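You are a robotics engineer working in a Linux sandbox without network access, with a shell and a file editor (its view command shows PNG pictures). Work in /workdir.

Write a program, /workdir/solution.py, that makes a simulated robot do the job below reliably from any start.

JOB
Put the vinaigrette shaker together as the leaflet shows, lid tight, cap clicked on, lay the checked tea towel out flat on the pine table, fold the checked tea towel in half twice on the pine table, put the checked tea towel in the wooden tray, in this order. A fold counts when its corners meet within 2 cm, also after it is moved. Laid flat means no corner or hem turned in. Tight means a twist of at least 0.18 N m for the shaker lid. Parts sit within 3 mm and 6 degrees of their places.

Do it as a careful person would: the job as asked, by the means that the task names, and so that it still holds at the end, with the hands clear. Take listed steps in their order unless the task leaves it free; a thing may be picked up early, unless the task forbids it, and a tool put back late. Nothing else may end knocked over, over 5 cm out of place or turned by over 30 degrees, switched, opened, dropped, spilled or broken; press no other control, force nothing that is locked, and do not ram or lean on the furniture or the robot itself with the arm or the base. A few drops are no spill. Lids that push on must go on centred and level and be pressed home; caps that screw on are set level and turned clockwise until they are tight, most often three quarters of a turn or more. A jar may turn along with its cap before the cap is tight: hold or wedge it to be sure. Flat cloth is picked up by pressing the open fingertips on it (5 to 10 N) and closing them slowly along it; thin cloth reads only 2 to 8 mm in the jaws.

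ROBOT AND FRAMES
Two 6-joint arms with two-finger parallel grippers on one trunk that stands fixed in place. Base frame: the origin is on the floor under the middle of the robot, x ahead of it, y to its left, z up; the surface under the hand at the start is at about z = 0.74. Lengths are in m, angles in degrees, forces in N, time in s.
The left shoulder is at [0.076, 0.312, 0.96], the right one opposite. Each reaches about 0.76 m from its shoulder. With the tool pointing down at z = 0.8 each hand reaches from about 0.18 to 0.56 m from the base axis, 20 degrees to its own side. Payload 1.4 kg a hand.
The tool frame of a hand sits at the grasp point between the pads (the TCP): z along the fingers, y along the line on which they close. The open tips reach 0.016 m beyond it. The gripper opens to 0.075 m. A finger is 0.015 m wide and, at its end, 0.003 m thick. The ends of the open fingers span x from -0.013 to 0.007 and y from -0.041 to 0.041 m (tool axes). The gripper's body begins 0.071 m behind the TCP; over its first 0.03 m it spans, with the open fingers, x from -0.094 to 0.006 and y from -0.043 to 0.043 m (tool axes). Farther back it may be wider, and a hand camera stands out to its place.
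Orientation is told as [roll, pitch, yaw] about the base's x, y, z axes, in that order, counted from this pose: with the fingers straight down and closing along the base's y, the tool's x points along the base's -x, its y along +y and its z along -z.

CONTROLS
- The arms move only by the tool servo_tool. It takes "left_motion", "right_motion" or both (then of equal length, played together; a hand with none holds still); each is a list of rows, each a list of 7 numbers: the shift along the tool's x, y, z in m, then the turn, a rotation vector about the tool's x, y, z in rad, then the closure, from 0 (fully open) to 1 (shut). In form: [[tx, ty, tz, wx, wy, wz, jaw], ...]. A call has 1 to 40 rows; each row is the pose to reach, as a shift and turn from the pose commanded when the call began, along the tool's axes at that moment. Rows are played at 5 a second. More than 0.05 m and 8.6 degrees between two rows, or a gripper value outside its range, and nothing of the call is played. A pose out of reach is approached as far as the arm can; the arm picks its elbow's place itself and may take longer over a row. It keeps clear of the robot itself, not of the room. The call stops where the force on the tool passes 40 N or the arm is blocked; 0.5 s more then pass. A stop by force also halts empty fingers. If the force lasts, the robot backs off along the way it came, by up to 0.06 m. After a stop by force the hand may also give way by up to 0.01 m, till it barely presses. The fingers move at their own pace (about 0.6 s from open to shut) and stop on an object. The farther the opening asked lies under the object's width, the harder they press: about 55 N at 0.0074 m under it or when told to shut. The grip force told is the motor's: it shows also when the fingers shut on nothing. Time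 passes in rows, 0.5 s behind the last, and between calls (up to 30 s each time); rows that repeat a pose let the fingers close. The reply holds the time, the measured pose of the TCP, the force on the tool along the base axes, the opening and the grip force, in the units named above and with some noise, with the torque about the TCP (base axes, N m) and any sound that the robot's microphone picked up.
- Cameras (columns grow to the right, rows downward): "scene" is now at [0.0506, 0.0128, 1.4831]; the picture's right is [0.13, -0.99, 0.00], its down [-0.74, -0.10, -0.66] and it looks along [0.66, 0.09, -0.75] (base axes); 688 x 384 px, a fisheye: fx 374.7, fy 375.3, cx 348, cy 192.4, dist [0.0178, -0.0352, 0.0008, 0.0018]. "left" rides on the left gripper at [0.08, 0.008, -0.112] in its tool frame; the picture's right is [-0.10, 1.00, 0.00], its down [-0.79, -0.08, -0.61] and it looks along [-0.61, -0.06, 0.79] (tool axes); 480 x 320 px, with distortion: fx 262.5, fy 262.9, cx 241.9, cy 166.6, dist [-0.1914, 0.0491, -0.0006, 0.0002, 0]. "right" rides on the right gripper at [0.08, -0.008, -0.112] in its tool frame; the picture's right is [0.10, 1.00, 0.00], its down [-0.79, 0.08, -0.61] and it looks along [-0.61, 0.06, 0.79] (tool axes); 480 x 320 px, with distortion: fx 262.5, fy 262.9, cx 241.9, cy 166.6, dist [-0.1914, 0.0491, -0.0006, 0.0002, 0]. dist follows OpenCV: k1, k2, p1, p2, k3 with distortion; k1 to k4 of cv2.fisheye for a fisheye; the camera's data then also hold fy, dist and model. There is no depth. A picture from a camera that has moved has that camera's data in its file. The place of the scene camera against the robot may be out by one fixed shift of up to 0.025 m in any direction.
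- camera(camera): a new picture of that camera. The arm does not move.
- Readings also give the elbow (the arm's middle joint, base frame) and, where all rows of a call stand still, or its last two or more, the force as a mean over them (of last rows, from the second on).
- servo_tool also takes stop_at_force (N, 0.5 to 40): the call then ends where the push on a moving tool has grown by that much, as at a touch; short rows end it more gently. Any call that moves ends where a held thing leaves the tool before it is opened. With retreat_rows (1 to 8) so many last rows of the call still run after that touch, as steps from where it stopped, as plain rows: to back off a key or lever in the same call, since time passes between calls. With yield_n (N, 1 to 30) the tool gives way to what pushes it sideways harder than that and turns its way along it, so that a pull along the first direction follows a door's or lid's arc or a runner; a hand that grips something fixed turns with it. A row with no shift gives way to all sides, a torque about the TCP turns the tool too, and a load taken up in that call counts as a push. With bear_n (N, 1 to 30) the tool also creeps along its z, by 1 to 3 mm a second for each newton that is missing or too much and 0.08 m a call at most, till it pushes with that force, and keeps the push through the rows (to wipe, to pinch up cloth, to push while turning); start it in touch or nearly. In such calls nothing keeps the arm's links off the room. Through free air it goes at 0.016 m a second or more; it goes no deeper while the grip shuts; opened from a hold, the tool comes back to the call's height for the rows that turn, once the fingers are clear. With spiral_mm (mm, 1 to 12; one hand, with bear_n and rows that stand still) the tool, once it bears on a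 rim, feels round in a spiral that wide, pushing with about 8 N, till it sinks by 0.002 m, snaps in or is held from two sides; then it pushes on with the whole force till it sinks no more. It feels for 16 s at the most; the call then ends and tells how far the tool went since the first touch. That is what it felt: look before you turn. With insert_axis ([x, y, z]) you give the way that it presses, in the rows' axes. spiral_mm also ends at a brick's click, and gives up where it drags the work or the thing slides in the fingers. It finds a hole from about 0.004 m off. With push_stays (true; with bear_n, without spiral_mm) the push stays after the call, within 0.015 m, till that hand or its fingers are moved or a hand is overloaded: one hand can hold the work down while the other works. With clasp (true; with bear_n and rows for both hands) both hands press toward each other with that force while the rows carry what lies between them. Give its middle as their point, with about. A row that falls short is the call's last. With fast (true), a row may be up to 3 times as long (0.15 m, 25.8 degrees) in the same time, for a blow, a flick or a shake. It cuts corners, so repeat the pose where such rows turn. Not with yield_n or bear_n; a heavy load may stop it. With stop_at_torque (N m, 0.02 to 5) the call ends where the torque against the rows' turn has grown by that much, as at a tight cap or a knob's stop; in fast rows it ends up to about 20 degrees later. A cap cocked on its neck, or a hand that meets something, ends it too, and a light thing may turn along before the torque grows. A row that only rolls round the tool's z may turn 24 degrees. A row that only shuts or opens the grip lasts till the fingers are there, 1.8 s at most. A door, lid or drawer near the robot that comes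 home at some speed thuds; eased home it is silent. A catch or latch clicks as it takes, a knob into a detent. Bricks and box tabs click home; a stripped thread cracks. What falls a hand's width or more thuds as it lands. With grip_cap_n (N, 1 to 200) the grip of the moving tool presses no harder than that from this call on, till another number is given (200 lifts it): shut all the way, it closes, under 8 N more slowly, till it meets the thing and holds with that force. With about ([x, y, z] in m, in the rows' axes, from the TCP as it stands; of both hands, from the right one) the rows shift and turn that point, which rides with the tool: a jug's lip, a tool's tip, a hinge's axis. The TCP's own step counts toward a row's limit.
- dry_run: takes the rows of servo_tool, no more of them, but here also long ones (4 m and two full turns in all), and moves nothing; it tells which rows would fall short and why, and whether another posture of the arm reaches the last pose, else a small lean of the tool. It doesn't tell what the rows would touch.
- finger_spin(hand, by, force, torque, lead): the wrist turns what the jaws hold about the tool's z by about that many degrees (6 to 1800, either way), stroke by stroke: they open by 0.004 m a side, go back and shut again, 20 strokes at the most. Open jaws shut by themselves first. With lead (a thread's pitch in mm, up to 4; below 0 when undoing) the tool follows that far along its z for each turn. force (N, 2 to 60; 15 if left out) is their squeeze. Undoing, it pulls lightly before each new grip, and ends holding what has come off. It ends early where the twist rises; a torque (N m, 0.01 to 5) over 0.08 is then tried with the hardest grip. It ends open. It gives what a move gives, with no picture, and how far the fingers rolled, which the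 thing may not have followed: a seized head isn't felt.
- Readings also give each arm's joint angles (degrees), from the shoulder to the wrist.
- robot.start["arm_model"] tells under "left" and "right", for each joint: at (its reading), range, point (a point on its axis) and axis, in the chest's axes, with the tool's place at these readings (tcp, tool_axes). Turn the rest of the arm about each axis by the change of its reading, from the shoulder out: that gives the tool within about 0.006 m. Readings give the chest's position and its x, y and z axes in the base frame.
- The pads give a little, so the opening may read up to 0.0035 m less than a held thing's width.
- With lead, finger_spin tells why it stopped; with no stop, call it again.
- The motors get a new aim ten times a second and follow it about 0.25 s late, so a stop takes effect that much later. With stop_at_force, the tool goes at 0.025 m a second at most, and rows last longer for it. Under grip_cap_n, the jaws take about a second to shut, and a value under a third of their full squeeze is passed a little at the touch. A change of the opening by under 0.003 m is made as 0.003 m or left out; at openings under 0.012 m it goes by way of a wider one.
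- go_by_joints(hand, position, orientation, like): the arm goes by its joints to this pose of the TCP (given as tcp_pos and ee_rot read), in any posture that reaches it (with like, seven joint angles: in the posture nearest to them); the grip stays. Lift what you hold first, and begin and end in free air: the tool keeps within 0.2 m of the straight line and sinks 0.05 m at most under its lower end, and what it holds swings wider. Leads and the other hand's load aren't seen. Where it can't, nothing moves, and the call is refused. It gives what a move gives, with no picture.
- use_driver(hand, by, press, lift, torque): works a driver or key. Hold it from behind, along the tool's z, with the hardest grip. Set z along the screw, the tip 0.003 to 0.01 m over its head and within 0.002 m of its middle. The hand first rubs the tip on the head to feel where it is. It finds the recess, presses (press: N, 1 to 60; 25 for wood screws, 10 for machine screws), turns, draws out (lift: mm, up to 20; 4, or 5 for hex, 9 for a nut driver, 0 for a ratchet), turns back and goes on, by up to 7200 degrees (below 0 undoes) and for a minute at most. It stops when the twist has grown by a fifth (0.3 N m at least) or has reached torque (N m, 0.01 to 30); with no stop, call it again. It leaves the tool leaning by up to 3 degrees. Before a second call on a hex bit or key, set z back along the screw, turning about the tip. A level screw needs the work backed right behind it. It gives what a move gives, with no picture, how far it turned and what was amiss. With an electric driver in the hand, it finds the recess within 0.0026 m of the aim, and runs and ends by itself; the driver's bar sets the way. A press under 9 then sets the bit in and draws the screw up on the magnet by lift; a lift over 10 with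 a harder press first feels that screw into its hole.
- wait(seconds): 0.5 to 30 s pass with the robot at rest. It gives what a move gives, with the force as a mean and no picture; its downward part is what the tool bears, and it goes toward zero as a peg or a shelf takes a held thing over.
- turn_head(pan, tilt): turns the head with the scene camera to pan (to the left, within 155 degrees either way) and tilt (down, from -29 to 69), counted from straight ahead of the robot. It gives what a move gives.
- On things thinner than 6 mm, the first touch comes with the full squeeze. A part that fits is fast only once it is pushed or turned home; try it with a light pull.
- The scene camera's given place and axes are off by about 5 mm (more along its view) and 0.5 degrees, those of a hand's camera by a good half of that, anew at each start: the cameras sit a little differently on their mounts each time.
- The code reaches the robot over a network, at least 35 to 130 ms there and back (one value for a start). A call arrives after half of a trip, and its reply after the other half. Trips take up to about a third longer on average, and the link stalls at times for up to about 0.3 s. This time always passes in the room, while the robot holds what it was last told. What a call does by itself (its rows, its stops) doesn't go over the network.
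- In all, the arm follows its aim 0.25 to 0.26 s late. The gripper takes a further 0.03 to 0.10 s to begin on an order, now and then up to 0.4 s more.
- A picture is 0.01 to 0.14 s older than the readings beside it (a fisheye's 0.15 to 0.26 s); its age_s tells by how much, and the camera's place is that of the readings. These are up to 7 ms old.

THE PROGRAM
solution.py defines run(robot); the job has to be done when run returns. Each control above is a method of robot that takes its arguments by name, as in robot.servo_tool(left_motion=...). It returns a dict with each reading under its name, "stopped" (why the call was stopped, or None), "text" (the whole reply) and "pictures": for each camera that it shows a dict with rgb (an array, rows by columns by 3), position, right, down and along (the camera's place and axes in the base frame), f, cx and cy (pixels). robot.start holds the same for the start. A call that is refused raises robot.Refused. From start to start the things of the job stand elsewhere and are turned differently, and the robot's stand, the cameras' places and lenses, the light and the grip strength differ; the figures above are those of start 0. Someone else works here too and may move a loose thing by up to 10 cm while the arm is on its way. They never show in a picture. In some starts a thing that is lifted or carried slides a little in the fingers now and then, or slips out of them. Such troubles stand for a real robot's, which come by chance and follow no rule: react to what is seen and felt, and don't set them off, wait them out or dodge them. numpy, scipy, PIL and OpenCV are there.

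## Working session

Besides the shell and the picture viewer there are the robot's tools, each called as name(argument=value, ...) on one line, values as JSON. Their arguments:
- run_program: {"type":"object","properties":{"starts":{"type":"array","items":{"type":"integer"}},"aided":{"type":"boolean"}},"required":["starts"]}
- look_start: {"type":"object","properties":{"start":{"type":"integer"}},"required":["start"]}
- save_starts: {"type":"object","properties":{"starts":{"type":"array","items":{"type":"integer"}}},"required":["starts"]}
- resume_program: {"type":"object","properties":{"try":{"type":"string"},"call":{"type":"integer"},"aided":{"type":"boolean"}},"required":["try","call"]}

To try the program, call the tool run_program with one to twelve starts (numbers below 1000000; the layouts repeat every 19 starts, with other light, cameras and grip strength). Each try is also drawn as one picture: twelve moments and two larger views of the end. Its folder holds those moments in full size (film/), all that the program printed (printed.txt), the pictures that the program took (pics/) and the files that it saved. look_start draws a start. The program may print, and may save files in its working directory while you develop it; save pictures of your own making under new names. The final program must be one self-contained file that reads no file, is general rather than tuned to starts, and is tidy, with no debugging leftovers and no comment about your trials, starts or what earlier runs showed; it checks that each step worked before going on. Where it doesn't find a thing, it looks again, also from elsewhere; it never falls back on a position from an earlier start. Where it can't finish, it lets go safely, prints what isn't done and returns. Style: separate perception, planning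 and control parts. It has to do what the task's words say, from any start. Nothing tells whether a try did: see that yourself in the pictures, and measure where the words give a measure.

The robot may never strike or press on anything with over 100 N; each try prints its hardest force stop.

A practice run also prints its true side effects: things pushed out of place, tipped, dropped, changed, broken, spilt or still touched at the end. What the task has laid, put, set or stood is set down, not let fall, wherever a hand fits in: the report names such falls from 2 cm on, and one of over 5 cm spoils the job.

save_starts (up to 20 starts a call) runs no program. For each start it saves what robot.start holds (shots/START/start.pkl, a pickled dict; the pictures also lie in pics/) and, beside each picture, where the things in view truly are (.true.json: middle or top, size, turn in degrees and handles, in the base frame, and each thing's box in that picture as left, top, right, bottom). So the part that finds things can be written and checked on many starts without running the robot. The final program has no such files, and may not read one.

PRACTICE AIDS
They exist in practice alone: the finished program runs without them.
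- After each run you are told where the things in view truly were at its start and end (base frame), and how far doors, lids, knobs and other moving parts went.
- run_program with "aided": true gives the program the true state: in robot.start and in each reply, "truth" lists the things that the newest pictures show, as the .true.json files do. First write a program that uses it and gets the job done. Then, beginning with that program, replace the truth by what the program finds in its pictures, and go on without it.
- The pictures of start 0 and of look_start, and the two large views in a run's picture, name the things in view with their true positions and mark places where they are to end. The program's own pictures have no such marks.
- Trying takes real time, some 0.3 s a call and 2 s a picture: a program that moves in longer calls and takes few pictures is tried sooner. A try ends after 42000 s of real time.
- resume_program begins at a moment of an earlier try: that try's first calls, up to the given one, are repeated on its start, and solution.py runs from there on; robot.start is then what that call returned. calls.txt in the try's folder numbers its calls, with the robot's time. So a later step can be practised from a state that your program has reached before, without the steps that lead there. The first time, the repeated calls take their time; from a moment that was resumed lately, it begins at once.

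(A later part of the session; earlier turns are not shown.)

run_program(starts=[190,191,192,193,194,197,199,200,201,203,204,205], aided=true)

```text
start 190: the program ran to its end; ended at 1272 s after 590 calls; force stops 0; side effects: none; picture: runs/136_start190/film.png
truly, at the start (base frame, m): vinaigrette shaker middle [0.379, 0.209, 0.807], turned 16.0 degrees; strainer insert middle [0.478, 0.251, 0.754], turned 120.0 degrees; shaker lid middle [0.338, 0.304, 0.766], turned -9.0 degrees; spout cap middle [0.278, 0.161, 0.753], turned -159.0 degrees; checked tea towel middle [0.366, -0.056, 0.764], its own corners [[0.399, -0.111, 0.741], [0.241, -0.029, 0.741], [0.31, -0.112, 0.751], [0.552, -0.01, 0.741]], 16% lying open; pine table top [0.535, -0.1, 0.74], turned -90.0 degrees; linen tray top [0.347, -0.467, 0.745], turned -91.0 degrees; prep board middle [0.355, 0.25, 0.743], turned -92.0 degrees; wooden tray middle [0.347, -0.467, 0.755], turned -91.0 degrees
truly, at the end (base frame, m): vinaigrette shaker middle [0.377, 0.452, 0.8], turned 79.0 degrees; shaker lid middle [0.377, 0.452, 0.862], turned -35.0 degrees; spout cap middle [0.377, 0.452, 0.878], turned -56.0 degrees; checked tea towel middle [0.348, -0.469, 0.749], its own corners [[0.247, -0.369, 0.746], [0.246, -0.365, 0.747], [0.243, -0.366, 0.754], [0.242, -0.373, 0.757]], 26% lying open; pine table top [0.535, -0.1, 0.74], turned -90.0 degrees; linen tray top [0.347, -0.467, 0.745], turned -91.0 degrees; wooden tray middle [0.347, -0.467, 0.755], turned -91.0 degrees; prep board middle [0.355, 0.25, 0.743], turned -92.0 degrees
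[229] TROUBLE 469 the cap is no longer where it was ['bring', 'pick', 'grasp']
[291] shaker 596 lid[0.377, 0.452, 0.862]t0y-35 cap[0.377, 0.452, 0.878]t0y-56
[430] flat 928 [2 1 13 1] [488 341 492 352] [607 594] 0.97 0.753
[441] balance left 6 0.0022
[456] balance right 5 0.002
[470] checked 1023 [[361 358] [248 250]] 5 -6 near [1 2] far [-4 -9] z [1 3 1 4]
[508] both? 0 0.0026 [2, 5, 63, 70]
[538] checked 1168 [[177 189] [254 253]] 18 0 [[-10 1] [-6 -1] [-4 -2]] z [1 1 5 10] max 11
[581] shut 0.0037 [[-10 2] [-6 0] [-2 -1]] z [1 1 4 10] max 12
[589] checked 1271 [[189 180] [257 257]] 9 -97 [[-4 -1] [-3 -4] [5 -4]] z [6 7 14 17] max 13
[589] in tray 3
real 2866 calls 590

start 191: the program ran to its end; ended at 1721 s after 798 calls; force stops 0; side effects: none; picture: runs/136_start191/film.png
truly, at the start (base frame, m): vinaigrette shaker middle [0.393, 0.081, 0.8], turned 98.0 degrees; strainer insert middle [0.446, 0.343, 0.754], turned -79.0 degrees; shaker lid middle [0.354, 0.296, 0.766], turned 171.0 degrees; spout cap middle [0.211, 0.14, 0.748], turned 157.0 degrees; checked tea towel middle [0.355, -0.118, 0.766], its own corners [[0.364, -0.182, 0.741], [0.237, -0.065, 0.741], [0.257, -0.157, 0.745], [0.544, -0.13, 0.741]], 17% lying open; pine table top [0.535, -0.1, 0.74], turned -90.0 degrees; linen tray top [0.325, -0.437, 0.745], turned -100.0 degrees; prep board middle [0.402, 0.265, 0.743], turned -97.0 degrees; wooden tray middle [0.325, -0.437, 0.755], turned -100.0 degrees
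truly, at the end (base frame, m): vinaigrette shaker middle [0.381, 0.458, 0.8], turned -89.0 degrees; shaker lid middle [0.381, 0.458, 0.862], turned 141.0 degrees; spout cap middle [0.381, 0.458, 0.878], turned 108.0 degrees; checked tea towel middle [0.41, -0.04, 0.743], its own corners [[0.216, -0.137, 0.749], [0.225, -0.129, 0.743], [0.576, -0.174, 0.745], [0.561, -0.185, 0.741]], 50% lying open; pine table top [0.535, -0.1, 0.74], turned -90.0 degrees; linen tray top [0.325, -0.437, 0.745], turned -100.0 degrees; wooden tray middle [0.325, -0.437, 0.755], turned -100.0 degrees; prep board middle [0.402, 0.265, 0.743], turned -97.0 degrees
[46] TROUBLE 106 stopped in row 6 (left hand): the held thing left  ['base', 'put', 'carry']
[303] shaker 608 lid[0.381, 0.458, 0.862]t0y141 cap[0.381, 0.458, 0.878]t0y108
[436] flat 923 [7 8 1 1] [495 356 494 356] [607 612] 1.0 0.751
[448] balance left -2 0.0022
[463] balance right 2 0.0022
[477] checked 1019 [[362 359] [247 249]] 7 -5 near [-3 -4] far [7 12] z [3 10 1 2]
[514] both? 56 0.0019 [1, 2, 5, 72]
[515] TROUBLE not both 0.0019
[522] checked 1100 [[364 368] [248 250]] 9 -8 near [-10 1] far [15 15] z [1 9 1 2]
[525] TROUBLE 1108 the towel is not where it was ['take_corners', 'raise_ruck', 'press_ridges']
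[530] checked 1120 [[363 368] [248 250]] 9 -8 near [-10 1] far [15 15] z [1 9 1 2]
[533] TROUBLE 1127 the towel is not where it was ['take_corners', 'raise_ruck', 'press_ridges']
[538] checked 1140 [[364 367] [248 249]] 9 -8 near [-10 1] far [15 15] z [1 9 1 2]
[541] TROUBLE 1147 the towel is not where it was ['take_corners', 'raise_ruck', 'press_ridges']
[686] flat 1474 [6 4 2 1] [494 353 496 352] [613 602] 0.99 0.752
[698] balance left 1 0.0022
[713] balance right 0 0.0019
[727] checked 1574 [[361 362] [247 248]] 10 -6 near [-5 -11] far [10 13] z [3 7 1 5]
[730] TROUBLE 1581 the towel is not where it was ['take_corners', 'raise_ruck', 'press_ridges']
[735] checked 1594 [[362 362] [246 248]] 10 -6 near [-5 -11] far [10 13] z [3 7 1 5]
[738] TROUBLE 1601 the towel is not where it was ['take_corners', 'raise_ruck', 'press_ridges']
[743] checked 1613 [[361 362] [246 248]] 10 -6 near [-5 -11] far [10 13] z [3 7 1 5]
[782] both? 52 0.0022 [1, 5, 7, 72]
[783] TROUBLE not both 0.0022
[790] checked 1700 [[362 364] [249 249]] 10 -8 near [-8 -9] far [13 13] z [3 9 1 5]
[793] TROUBLE 1708 the towel is not where it was ['take_corners', 'raise_ruck', 'press_ridges']
Stopped, as the towel does not come to lie flat. Not done: lay the towel out flat; fold the towel twice; put the towel in the tray; see that the board is in its place.
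real 4022 calls 798

start 192: the program ran to its end; ended at 1857 s after 843 calls; force stops 0; side effects: none; picture: runs/136_start192/film.png
truly, at the start (base frame, m): vinaigrette shaker middle [0.562, 0.237, 0.768], turned 83.0 degrees; strainer insert middle [0.364, 0.342, 0.754], turned 13.0 degrees; shaker lid middle [0.264, 0.346, 0.766], turned -23.0 degrees; spout cap middle [0.333, 0.216, 0.755], turned -74.0 degrees; checked tea towel middle [0.435, -0.066, 0.766], its own corners [[0.465, -0.124, 0.741], [0.314, -0.036, 0.741], [0.35, -0.122, 0.741], [0.614, -0.011, 0.741]], 16% lying open; pine table top [0.535, -0.05, 0.74], turned -90.0 degrees; linen tray top [0.325, -0.364, 0.745], turned -98.0 degrees; prep board middle [0.36, 0.299, 0.743], turned -93.0 degrees; wooden tray middle [0.325, -0.364, 0.755], turned -98.0 degrees
truly, at the end (base frame, m): vinaigrette shaker middle [0.337, 0.504, 0.8], turned 77.0 degrees; shaker lid middle [0.337, 0.504, 0.862], turned -113.0 degrees; spout cap middle [0.337, 0.504, 0.878], turned -24.0 degrees; checked tea towel middle [0.434, -0.023, 0.754], its own corners [[0.438, -0.11, 0.757], [0.449, -0.043, 0.743], [0.531, 0.052, 0.741], [0.358, 0.079, 0.744]], 19% lying open; pine table top [0.535, -0.05, 0.74], turned -90.0 degrees; linen tray top [0.325, -0.364, 0.745], turned -98.0 degrees; wooden tray middle [0.325, -0.364, 0.755], turned -98.0 degrees; prep board middle [0.36, 0.299, 0.743], turned -93.0 degrees
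[46] TROUBLE 105 stopped in row 6 (left hand): the held thing left  ['base', 'upright', 'put']
[70] TROUBLE 158 stopped in row 7 (left hand): the held thing left  ['base', 'upright', 'pick']
[331] shaker 676 lid[0.337, 0.504, 0.862]t0y-113 cap[0.337, 0.504, 0.878]t0y-24
[464] flat 978 [5 1 13 1] [497 354 493 354] [609 608] 1.0 0.753
[476] balance left -2 0.0028
[493] balance right -2 0.0022
[507] checked 1084 [[361 356] [247 248]] 5 -5 near [1 -6] far [-1 -10] z [1 2 1 10]
[546] both? 59 0.0019 [1, 5, 10, 24]
[547] TROUBLE not both 0.0019
[554] checked 1168 [[321 330] [261 243]] 23 -17 near [21 7] far [32 36] z [2 4 5 10]
[554] TROUBLE 1168 the first fold has come apart ['take_corners', 'checked']
[831] TROUBLE 1825 the left hand has no hold on the towel ['lay_out', 'stretch', 'abreast']
Stopped, as the towel does not come to lie flat. Not done: lay the towel out flat; fold the towel twice; put the towel in the tray; see that the board is in its place.
real 4273 calls 843

start 193: the program ran to its end; ended at 1975 s after 913 calls; force stops 0; side effects: none; picture: runs/136_start193/film.png
truly, at the start (base frame, m): vinaigrette shaker middle [0.383, 0.075, 0.8], turned 28.0 degrees; strainer insert middle [0.372, 0.317, 0.754], turned -95.0 degrees; shaker lid middle [0.294, 0.274, 0.766], turned 91.0 degrees; spout cap middle [0.286, 0.131, 0.748], turned -99.0 degrees; checked tea towel middle [0.397, -0.12, 0.766], its own corners [[0.423, -0.182, 0.741], [0.279, -0.088, 0.741], [0.319, -0.183, 0.746], [0.595, -0.111, 0.741]], 15% lying open; pine table top [0.535, -0.1, 0.74], turned -90.0 degrees; linen tray top [0.35, -0.468, 0.745], turned -90.0 degrees; prep board middle [0.355, 0.25, 0.743], turned -90.0 degrees; wooden tray middle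 [0.35, -0.468, 0.755], turned -90.0 degrees
truly, at the end (base frame, m): vinaigrette shaker middle [0.378, 0.451, 0.8], turned 114.0 degrees; shaker lid middle [0.378, 0.451, 0.862], turned 113.0 degrees; spout cap middle [0.378, 0.451, 0.878], turned -12.0 degrees; checked tea towel middle [0.364, -0.473, 0.749], its own corners [[0.258, -0.383, 0.759], [0.259, -0.38, 0.758], [0.252, -0.383, 0.762], [0.243, -0.391, 0.746]], 26% lying open; pine table top [0.535, -0.1, 0.74], turned -90.0 degrees; linen tray top [0.35, -0.468, 0.745], turned -90.0 degrees; wooden tray middle [0.35, -0.468, 0.755], turned -90.0 degrees; prep board middle [0.355, 0.252, 0.743], turned -91.0 degrees
[265] shaker 522 lid[0.378, 0.451, 0.862]t0y113 cap[0.378, 0.451, 0.878]t0y-12
[746] flat 1604 [1 2 12 9] [491 348 491 351] [605 600] 0.98 0.752
[762] balance left -3 0.0021
[778] balance right 2 0.0021
[792] checked 1712 [[360 357] [249 248]] 5 -4 near [4 13] far [-6 -11] z [1 1 1 9]
[828] both? -5 0.0024 [1, 9, 50, 61]
[862] checked 1877 [[184 188] [252 260]] 18 -4 [[-15 19] [-23 21] [-14 8]] z [1 6 7 13] max 32
[904] shut 0.0034 [[-17 19] [-22 21] [-15 8]] z [1 6 9 14] max 32
[912] checked 1975 [[187 188] [252 267]] 13 -94 [[-12 15] [-9 14] [-9 8]] z [6 18 19 22] max 23
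It may be that the folds have come apart on the way into the tray.
[912] in tray 7
real 5127 calls 913

start 194: the program ran to its end; ended at 1759 s after 818 calls; force stops 0; side effects: none; picture: runs/136_start194/film.png
truly, at the start (base frame, m): vinaigrette shaker middle [0.57, 0.222, 0.767], turned 89.0 degrees; strainer insert middle [0.386, 0.317, 0.754], turned -179.0 degrees; shaker lid middle [0.357, 0.236, 0.766], turned 172.0 degrees; spout cap middle [0.298, 0.166, 0.755], turned 30.0 degrees; checked tea towel middle [0.369, -0.174, 0.766], its own corners [[0.394, -0.236, 0.741], [0.241, -0.13, 0.741], [0.279, -0.227, 0.749], [0.556, -0.156, 0.741]], 17% lying open; pine table top [0.535, -0.1, 0.74], turned -90.0 degrees; linen tray top [0.345, -0.468, 0.745], turned -90.0 degrees; prep board middle [0.355, 0.25, 0.743], turned -90.0 degrees; wooden tray middle [0.345, -0.468, 0.755], turned -90.0 degrees
truly, at the end (base frame, m): vinaigrette shaker middle [0.379, 0.456, 0.8], turned -29.0 degrees; shaker lid middle [0.379, 0.456, 0.862], turned 159.0 degrees; spout cap middle [0.379, 0.456, 0.878], turned 129.0 degrees; checked tea towel middle [0.415, -0.074, 0.742], its own corners [[0.553, 0.178, 0.746], [0.557, -0.319, 0.741], [0.245, -0.324, 0.747], [0.236, 0.166, 0.749]], 92% lying open; pine table top [0.535, -0.1, 0.74], turned -90.0 degrees; linen tray top [0.345, -0.468, 0.745], turned -90.0 degrees; wooden tray middle [0.345, -0.468, 0.755], turned -90.0 degrees; prep board middle [0.355, 0.25, 0.743], turned -90.0 degrees
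[48] TROUBLE 112 stopped in row 6 (left hand): the held thing left  ['base', 'upright', 'put']
[311] shaker 630 lid[0.379, 0.456, 0.862]t0y159 cap[0.379, 0.456, 0.878]t0y129
[415] flat 857 [3 3 3 12] [494 351 492 349] [600 609] 0.98 0.752
[430] balance left -2 0.0019
[446] balance right -1 0.0022
[460] checked 958 [[361 360] [248 250]] 4 -6 near [0 -6] far [-3 -5] z [1 5 1 14]
[500] both? 49 0.0019 [1, 5, 14, 61]
[501] TROUBLE not both 0.0019
[508] checked 1045 [[363 360] [248 250]] 6 -7 near [-4 -2] far [-6 -6] z [1 8 1 14]
[511] TROUBLE 1053 the towel is not where it was ['take_corners', 'raise_ruck', 'press_ridges']
[516] checked 1065 [[363 360] [248 250]] 6 -7 near [-4 -2] far [-6 -6] z [1 8 1 14]
[519] TROUBLE 1072 the towel is not where it was ['take_corners', 'raise_ruck', 'press_ridges']
[524] checked 1084 [[362 360] [248 250]] 6 -7 near [-4 -2] far [-6 -6] z [1 8 1 14]
[527] TROUBLE 1092 the towel is not where it was ['take_corners', 'raise_ruck', 'press_ridges']
Stopped, as the towel does not come to lie flat. Not done: lay the towel out flat; fold the towel twice; put the towel in the tray; see that the board is in its place.
real 4035 calls 818

start 197: the program ran to its end; ended at 1701 s after 747 calls; force stops 0; side effects: none; picture: runs/136_start197/film.png
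truly, at the start (base frame, m): vinaigrette shaker middle [0.412, 0.199, 0.807], turned 68.0 degrees; strainer insert middle [0.397, 0.331, 0.754], turned -109.0 degrees; shaker lid middle [0.308, 0.271, 0.766], turned 86.0 degrees; spout cap middle [0.28, 0.192, 0.753], turned -58.0 degrees; checked tea towel middle [0.34, -0.112, 0.767], its own corners [[0.363, -0.172, 0.741], [0.219, -0.064, 0.741], [0.258, -0.163, 0.745], [0.501, -0.062, 0.741]], 16% lying open; pine table top [0.535, -0.1, 0.74], turned -90.0 degrees; linen tray top [0.331, -0.417, 0.745], turned -102.0 degrees; prep board middle [0.312, 0.282, 0.743], turned -100.0 degrees; wooden tray middle [0.331, -0.417, 0.755], turned -102.0 degrees
truly, at the end (base frame, m): vinaigrette shaker middle [0.379, 0.451, 0.8], turned 131.0 degrees; shaker lid middle [0.379, 0.451, 0.862], turned 85.0 degrees; spout cap middle [0.379, 0.451, 0.878], turned 59.0 degrees; checked tea towel middle [0.396, -0.04, 0.744], its own corners [[0.588, 0.183, 0.748], [0.489, -0.221, 0.754], [0.214, -0.191, 0.751], [0.251, 0.2, 0.741]], 80% lying open; pine table top [0.535, -0.1, 0.74], turned -90.0 degrees; linen tray top [0.331, -0.417, 0.745], turned -102.0 degrees; wooden tray middle [0.331, -0.417, 0.755], turned -102.0 degrees; prep board middle [0.313, 0.284, 0.743], turned -100.0 degrees
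[245] shaker 502 lid[0.379, 0.451, 0.862]t0y85 cap[0.379, 0.451, 0.878]t0y59
Stopped, as the towel does not come to lie flat. Not done: lay the towel out flat; fold the towel twice; put the towel in the tray; see that the board is in its place.
real 4678 calls 747

start 199: the program ran to its end; ended at 1713 s after 731 calls; force stops 0; side effects: none; picture: runs/136_start199/film.png
truly, at the start (base frame, m): vinaigrette shaker middle [0.513, 0.185, 0.8], turned -138.0 degrees; strainer insert middle [0.443, 0.354, 0.754], turned 168.0 degrees; shaker lid middle [0.257, 0.418, 0.765], turned -116.0 degrees; spout cap middle [0.306, 0.14, 0.748], turned -28.0 degrees; checked tea towel middle [0.383, -0.037, 0.763], its own corners [[0.408, -0.098, 0.741], [0.269, 0.015, 0.741], [0.307, -0.087, 0.75], [0.577, -0.024, 0.741]], 17% lying open; pine table top [0.535, 0.0, 0.74], turned -90.0 degrees; linen tray top [0.328, -0.369, 0.745], turned -92.0 degrees; prep board middle [0.355, 0.339, 0.743], turned -97.0 degrees; wooden tray middle [0.328, -0.369, 0.755], turned -92.0 degrees
truly, at the end (base frame, m): vinaigrette shaker middle [0.609, -0.05, 0.767], turned 86.0 degrees; strainer insert middle [0.444, 0.357, 0.754], turned 167.0 degrees; shaker lid middle [0.258, 0.426, 0.765], turned -116.0 degrees; checked tea towel middle [0.413, 0.02, 0.744], its own corners [[0.596, 0.247, 0.747], [0.556, -0.201, 0.741], [0.237, -0.224, 0.741], [0.26, 0.269, 0.743]], 89% lying open; pine table top [0.535, 0.0, 0.74], turned -90.0 degrees; linen tray top [0.328, -0.369, 0.745], turned -92.0 degrees; wooden tray middle [0.328, -0.369, 0.755], turned -92.0 degrees; prep board middle [0.357, 0.343, 0.743], turned -98.0 degrees
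[45] TROUBLE 111 stopped in row 7 (left hand): the held thing left  ['base', 'pick', 'straight']
[92] TROUBLE 210 stopped in row 2 (left hand): the held thing left  ['base', 'put', 'carry']
[108] TROUBLE 250 there is no way to take the bottle ['base', 'upright', 'pick']
[115] TROUBLE 270 there is no way to take the bottle ['base', 'upright', 'pick']
[118] SHAKER FAILED ", line 3717, in repeated
    if not FAILED: _repeated(rig,step,recover,4)
                   ~~~~~~~~~^^^^^^^^^^^^^^^^^^^^
  File "solution.py", line 3551, in repeated
    raise GaveUp("a step keeps failing")
<run_path>.GaveUp: a step keeps failing

[119] shaker 279 lid[0.257, 0.418, 0.765]t13y-116 cap[0.306, 0.14, 0.748]t0y-28
Stopped, as the towel does not come to lie flat. Not done: lay the towel out flat; fold the towel twice; put the towel in the tray; see that the board is in its place.
real 5616 calls 731

start 200: the program ran to its end; ended at 1758 s after 774 calls; force stops 0; side effects: none; picture: runs/136_start200/film.png
truly, at the start (base frame, m): vinaigrette shaker middle [0.459, 0.108, 0.8], turned -180.0 degrees; strainer insert middle [0.391, 0.342, 0.752], turned 60.0 degrees; shaker lid middle [0.251, 0.28, 0.766], turned 120.0 degrees; spout cap middle [0.321, 0.061, 0.748], turned -24.0 degrees; checked tea towel middle [0.406, -0.083, 0.765], its own corners [[0.442, -0.137, 0.741], [0.28, -0.06, 0.742], [0.319, -0.151, 0.741], [0.585, -0.034, 0.741]], 16% lying open; linen tray top [0.348, -0.493, 0.745], turned -86.0 degrees; prep board middle [0.355, 0.25, 0.743], turned -90.0 degrees
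truly, at the end (base frame, m): vinaigrette shaker middle [0.374, 0.452, 0.8], turned -53.0 degrees; shaker lid middle [0.374, 0.452, 0.862], turned 167.0 degrees; spout cap middle [0.374, 0.452, 0.878], turned 36.0 degrees; checked tea towel middle [0.424, -0.08, 0.745], its own corners [[0.36, 0.153, 0.743], [0.238, -0.305, 0.741], [0.58, -0.32, 0.747], [0.581, 0.114, 0.741]], 78% lying open; pine table top [0.535, -0.1, 0.74], turned -90.0 degrees; linen tray top [0.348, -0.493, 0.745], turned -86.0 degrees; wooden tray middle [0.348, -0.493, 0.755], turned -86.0 degrees; prep board middle [0.355, 0.25, 0.743], turned -90.0 degrees
[287] shaker 591 lid[0.374, 0.452, 0.862]t0y167 cap[0.374, 0.452, 0.878]t0y36
[412] flat 878 [1 1 6 1] [494 354 489 348] [609 600] 0.98 0.755
[429] balance left 1 0.0022
[446] balance right -1 0.0022
[460] checked 988 [[362 361] [249 247]] 5 -7 near [2 -4] far [2 7] z [1 2 1 2]
[502] both? -8 0.0026 [1, 2, 63, 73]
[537] TROUBLE 1179 the corners of the second fold do not come to meet ['lay_upper_half']
Stopped, as the towel does not come to lie flat. Not done: lay the towel out flat; fold the towel twice; put the towel in the tray; see that the board is in its place.
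real 4696 calls 774

start 201: the program ran to its end; ended at 1775 s after 903 calls; force stops 0; side effects: none; picture: runs/136_start201/film.png
truly, at the start (base frame, m): vinaigrette shaker middle [0.38, 0.198, 0.807], turned 29.0 degrees; strainer insert middle [0.457, 0.336, 0.753], turned 102.0 degrees; shaker lid middle [0.321, 0.326, 0.766], turned 98.0 degrees; spout cap middle [0.302, 0.161, 0.755], turned 169.0 degrees; checked tea towel middle [0.365, -0.093, 0.767], its own corners [[0.377, -0.157, 0.741], [0.25, -0.033, 0.741], [0.262, -0.141, 0.741], [0.549, -0.107, 0.741]], 16% lying open; pine table top [0.535, -0.1, 0.74], turned -90.0 degrees; linen tray top [0.321, -0.473, 0.745], turned -95.0 degrees; prep board middle [0.355, 0.248, 0.743], turned -86.0 degrees
truly, at the end (base frame, m): vinaigrette shaker middle [0.375, 0.452, 0.8], turned 97.0 degrees; shaker lid middle [0.375, 0.452, 0.862], turned 72.0 degrees; spout cap middle [0.375, 0.452, 0.878], turned -121.0 degrees; checked tea towel middle [0.506, -0.022, 0.747], its own corners [[0.444, -0.256, 0.749], [0.461, 0.098, 0.742], [0.531, 0.153, 0.748], [0.335, -0.172, 0.751]], 42% lying open; pine table top [0.535, -0.1, 0.74], turned -90.0 degrees; linen tray top [0.321, -0.473, 0.745], turned -95.0 degrees; wooden tray middle [0.321, -0.473, 0.755], turned -95.0 degrees; prep board middle [0.354, 0.248, 0.743], turned -86.0 degrees
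_corners', 'hover', 'follow']
[429] TROUBLE 862 the arm fell short of its way ['take_corners', 'hover', 'follow']
[437] TROUBLE 870 the arm fell short of its way ['take_corners', 'hover', 'follow']
[445] TROUBLE 878 the arm fell short of its way ['take_corners', 'hover', 'follow']
[453] TROUBLE 886 the arm fell short of its way ['take_corners', 'hover', 'follow']
[461] TROUBLE 894 the arm fell short of its way ['take_corners', 'hover', 'follow']
[469] TROUBLE 902 the arm fell short of its way ['take_corners', 'hover', 'follow']
[477] TROUBLE 910 the arm fell short of its way ['take_corners', 'hover', 'follow']
[485] TROUBLE 918 the arm fell short of its way ['take_corners', 'hover', 'follow']
[493] TROUBLE 926 the arm fell short of its way ['take_corners', 'hover', 'follow']
[501] TROUBLE 934 the arm fell short of its way ['take_corners', 'hover', 'follow']
[509] TROUBLE 942 the arm fell short of its way ['take_corners', 'hover', 'follow']
[517] TROUBLE 950 the arm fell short of its way ['take_corners', 'hover', 'follow']
[525] TROUBLE 958 the arm fell short of its way ['take_corners', 'hover', 'follow']
[533] TROUBLE 966 the arm fell short of its way ['take_corners', 'hover', 'follow']
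[541] TROUBLE 974 the arm fell short of its way ['take_corners', 'hover', 'follow']
[549] TROUBLE 982 the arm fell short of its way ['take_corners', 'hover', 'follow']
[557] TROUBLE 990 the arm fell short of its way ['take_corners', 'hover', 'follow']
[565] TROUBLE 998 the arm fell short of its way ['take_corners', 'hover', 'follow']
[573] TROUBLE 1006 the arm fell short of its way ['take_corners', 'hover', 'follow']
[581] TROUBLE 1014 the arm fell short of its way ['take_corners', 'hover', 'follow']
[589] TROUBLE 1022 the arm fell short of its way ['take_corners', 'hover', 'follow']
[597] TROUBLE 1031 the arm fell short of its way ['take_corners', 'hover', 'follow']
[605] TROUBLE 1039 the arm fell short of its way ['take_corners', 'hover', 'follow']
[613] TROUBLE 1047 the arm fell short of its way ['take_corners', 'hover', 'follow']
[621] TROUBLE 1055 the arm fell short of its way ['take_corners', 'hover', 'follow']
[629] TROUBLE 1063 the arm fell short of its way ['take_corners', 'hover', 'follow']
[747] TROUBLE 1358 a pose is out of the right arm's reach ['lay_out', 'abreast', 'carry']
Stopped, as the towel does not come to lie flat. Not done: lay the towel out flat; fold the towel twice; put the towel in the tray; see that the board is in its place.
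real 4402 calls 903

start 203: the program ran to its end; ended at 1761 s after 781 calls; force stops 0; side effects: none; picture: runs/136_start203/film.png
truly, at the start (base frame, m): vinaigrette shaker middle [0.437, 0.268, 0.807], turned -147.0 degrees; strainer insert middle [0.399, 0.439, 0.753], turned 103.0 degrees; shaker lid middle [0.306, 0.414, 0.766], turned -23.0 degrees; spout cap middle [0.327, 0.159, 0.748], turned -173.0 degrees; checked tea towel middle [0.364, -0.018, 0.769], its own corners [[0.379, -0.076, 0.741], [0.249, 0.04, 0.741], [0.273, -0.06, 0.753], [0.561, -0.004, 0.741]], 16% lying open; pine table top [0.535, 0.0, 0.74], turned -90.0 degrees; linen tray top [0.329, -0.378, 0.745], turned -81.0 degrees; prep board middle [0.355, 0.35, 0.743], turned -90.0 degrees; wooden tray middle [0.329, -0.378, 0.755], turned -81.0 degrees
truly, at the end (base frame, m): vinaigrette shaker middle [0.407, 0.142, 0.768], turned 8.0 degrees; strainer insert middle [0.404, 0.283, 0.754], turned -33.0 degrees; shaker lid middle [0.304, 0.416, 0.766], turned -24.0 degrees; checked tea towel middle [0.501, 0.083, 0.752], its own corners [[0.486, 0.235, 0.764], [0.55, -0.158, 0.755], [0.273, -0.021, 0.747], [0.534, 0.295, 0.771]], 46% lying open; pine table top [0.535, 0.0, 0.74], turned -90.0 degrees; linen tray top [0.329, -0.378, 0.745], turned -81.0 degrees; wooden tray middle [0.329, -0.378, 0.755], turned -81.0 degrees; prep board middle [0.352, 0.352, 0.743], turned -90.0 degrees
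[46] TROUBLE 105 stopped in row 1 (left hand): the held thing left  ['base', 'put', 'carry']
[128] TROUBLE 273 stopped in row 18 (left hand): the held thing left ['bring', 'carry', 'travel']
[151] TROUBLE 322 the strainer is no longer where it was ['bring', 'upright', 'pick']
[192] TROUBLE 404 the strainer is no longer where it was ['bring', 'upright', 'pick']
[195] SHAKER FAILED ", line 3717, in repeated
    if not FAILED: _repeated(rig,step,recover,4)
                   ~~~~~~~~~^^^^^^^^^^^^^^^^^^^^
  File "solution.py", line 3551, in repeated
    raise GaveUp("a step keeps failing")
<run_path>.GaveUp: a step keeps failing

[196] shaker 410 lid[0.306, 0.414, 0.766]t0y-23 cap[0.327, 0.159, 0.748]t0y-173
Stopped, as the towel does not come to lie flat. Not done: lay the towel out flat; fold the towel twice; put the towel in the tray; see that the board is in its place.
real 5878 calls 781

start 204: the program ran to its end; ended at 2065 s after 931 calls; force stops 0; side effects: none; picture: runs/136_start204/film.png
truly, at the start (base frame, m): vinaigrette shaker middle [0.465, 0.147, 0.807], turned 35.0 degrees; strainer insert middle [0.414, 0.263, 0.754], turned -36.0 degrees; shaker lid middle [0.304, 0.223, 0.766], turned -93.0 degrees; spout cap middle [0.31, 0.013, 0.748], turned -18.0 degrees; checked tea towel middle [0.363, -0.129, 0.768], its own corners [[0.392, -0.19, 0.741], [0.242, -0.096, 0.741], [0.293, -0.183, 0.745], [0.542, -0.084, 0.741]], 16% lying open; pine table top [0.535, -0.15, 0.74], turned -90.0 degrees; linen tray top [0.32, -0.508, 0.745], turned -90.0 degrees; prep board middle [0.362, 0.185, 0.743], turned -93.0 degrees; wooden tray middle [0.32, -0.508, 0.755], turned -90.0 degrees
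truly, at the end (base frame, m): vinaigrette shaker middle [0.397, 0.402, 0.8], turned 96.0 degrees; shaker lid middle [0.397, 0.402, 0.862], turned -75.0 degrees; spout cap middle [0.397, 0.402, 0.878], turned 52.0 degrees; checked tea towel middle [0.333, -0.508, 0.749], its own corners [[0.235, -0.404, 0.757], [0.223, -0.42, 0.758], [0.219, -0.416, 0.746], [0.222, -0.411, 0.747]], 26% lying open; pine table top [0.535, -0.15, 0.74], turned -90.0 degrees; linen tray top [0.32, -0.512, 0.745], turned -89.0 degrees; wooden tray middle [0.32, -0.512, 0.755], turned -89.0 degrees; prep board middle [0.361, 0.187, 0.743], turned -94.0 degrees
[255] shaker 510 lid[0.397, 0.402, 0.862]t0y-75 cap[0.397, 0.402, 0.878]t0y52
[612] flat 1350 [13 7 1 5] [474 356 491 346] [603 591] 0.96 0.755
[612] TROUBLE 1350 the towel's edge is out of reach ['take_middle', 'press_ridges', 'approach']
[617] checked 1357 [[359 355] [499 493]] 9 1 [[-4 491] [-356 17] [-350 491]] z [1 5 7 13] max 603
[617] TROUBLE 1357 the towel's edge is out of reach ['take_middle', 'press_ridges', 'approach']
[622] checked 1364 [[359 354] [501 494]] 9 1 [[-4 491] [-356 17] [-350 491]] z [1 5 7 13] max 603
[622] TROUBLE 1364 the towel's edge is out of reach ['take_middle', 'press_ridges', 'approach']
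[665] TROUBLE 1454 a corner of the towel is out of reach ['take_corners']
[768] flat 1684 [14 1 8 1] [495 352 489 356] [610 602] 0.99 0.754
[782] balance left -6 0.0019
[798] balance right 0 0.0022
[812] checked 1788 [[364 363] [249 250]] 7 0 near [10 -7] far [5 -5] z [2 6 11 14]
[849] both? 6 0.0029 [11, 14, 50, 62]
[891] checked 1988 [[196 195] [251 251]] 14 3 [[9 -7] [-13 15] [0 1]] z [1 1 6 11] max 32
It may be that the corners of the second fold do not meet.
[918] shut 0.0077 [[9 -7] [-14 13] [-1 0]] z [1 1 6 10] max 31
[926] checked 2057 [[193 100] [256 313]] 47 -95 [[-5 3] [-13 15] [4 4]] z [6 7 17 18] max 23
[926] TROUBLE 2057 the folds have come apart on the way into the tray ['checked']
Stopped, as the towel does not come to lie flat. Not done: lay the towel out flat; fold the towel twice; put the towel in the tray; see that the board is in its place.
real 5312 calls 931

start 205: the program ran to its end; ended at 1811 s after 807 calls; force stops 0; side effects: none; picture: runs/136_start205/film.png
truly, at the start (base frame, m): vinaigrette shaker middle [0.51, 0.137, 0.8], turned -5.0 degrees; strainer insert middle [0.44, 0.343, 0.754], turned -102.0 degrees; shaker lid middle [0.313, 0.318, 0.766], turned -173.0 degrees; spout cap middle [0.289, 0.113, 0.748], turned 113.0 degrees; checked tea towel middle [0.403, -0.118, 0.764], its own corners [[0.426, -0.178, 0.741], [0.28, -0.075, 0.741], [0.32, -0.17, 0.75], [0.581, -0.079, 0.741]], 17% lying open; pine table top [0.535, -0.1, 0.74], turned -90.0 degrees; linen tray top [0.357, -0.484, 0.745], turned -79.0 degrees; prep board middle [0.344, 0.274, 0.743], turned -79.0 degrees; wooden tray middle [0.357, -0.484, 0.755], turned -79.0 degrees
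truly, at the end (base frame, m): vinaigrette shaker middle [0.376, 0.453, 0.8], turned -38.0 degrees; shaker lid middle [0.376, 0.453, 0.862], turned 154.0 degrees; spout cap middle [0.376, 0.453, 0.878], turned -173.0 degrees; checked tea towel middle [0.402, -0.061, 0.742], its own corners [[0.511, -0.291, 0.742], [0.543, 0.165, 0.763], [0.222, 0.174, 0.742], [0.231, -0.304, 0.741]], 91% lying open; pine table top [0.535, -0.1, 0.74], turned -90.0 degrees; linen tray top [0.357, -0.484, 0.745], turned -79.0 degrees; wooden tray middle [0.357, -0.484, 0.755], turned -79.0 degrees; prep board middle [0.344, 0.274, 0.743], turned -79.0 degrees
[248] shaker 497 lid[0.376, 0.453, 0.862]t0y154 cap[0.376, 0.453, 0.878]t0y-173
[529] TROUBLE 1121 <<run_path>.Arm object at 0x7fb6b97ed1d0> ['lay_out', 'stretch', 'abreast']
Stopped, as the towel does not come to lie flat. Not done: lay the towel out flat; fold the towel twice; put the towel in the tray; see that the board is in its place.
real 4776 calls 807
```

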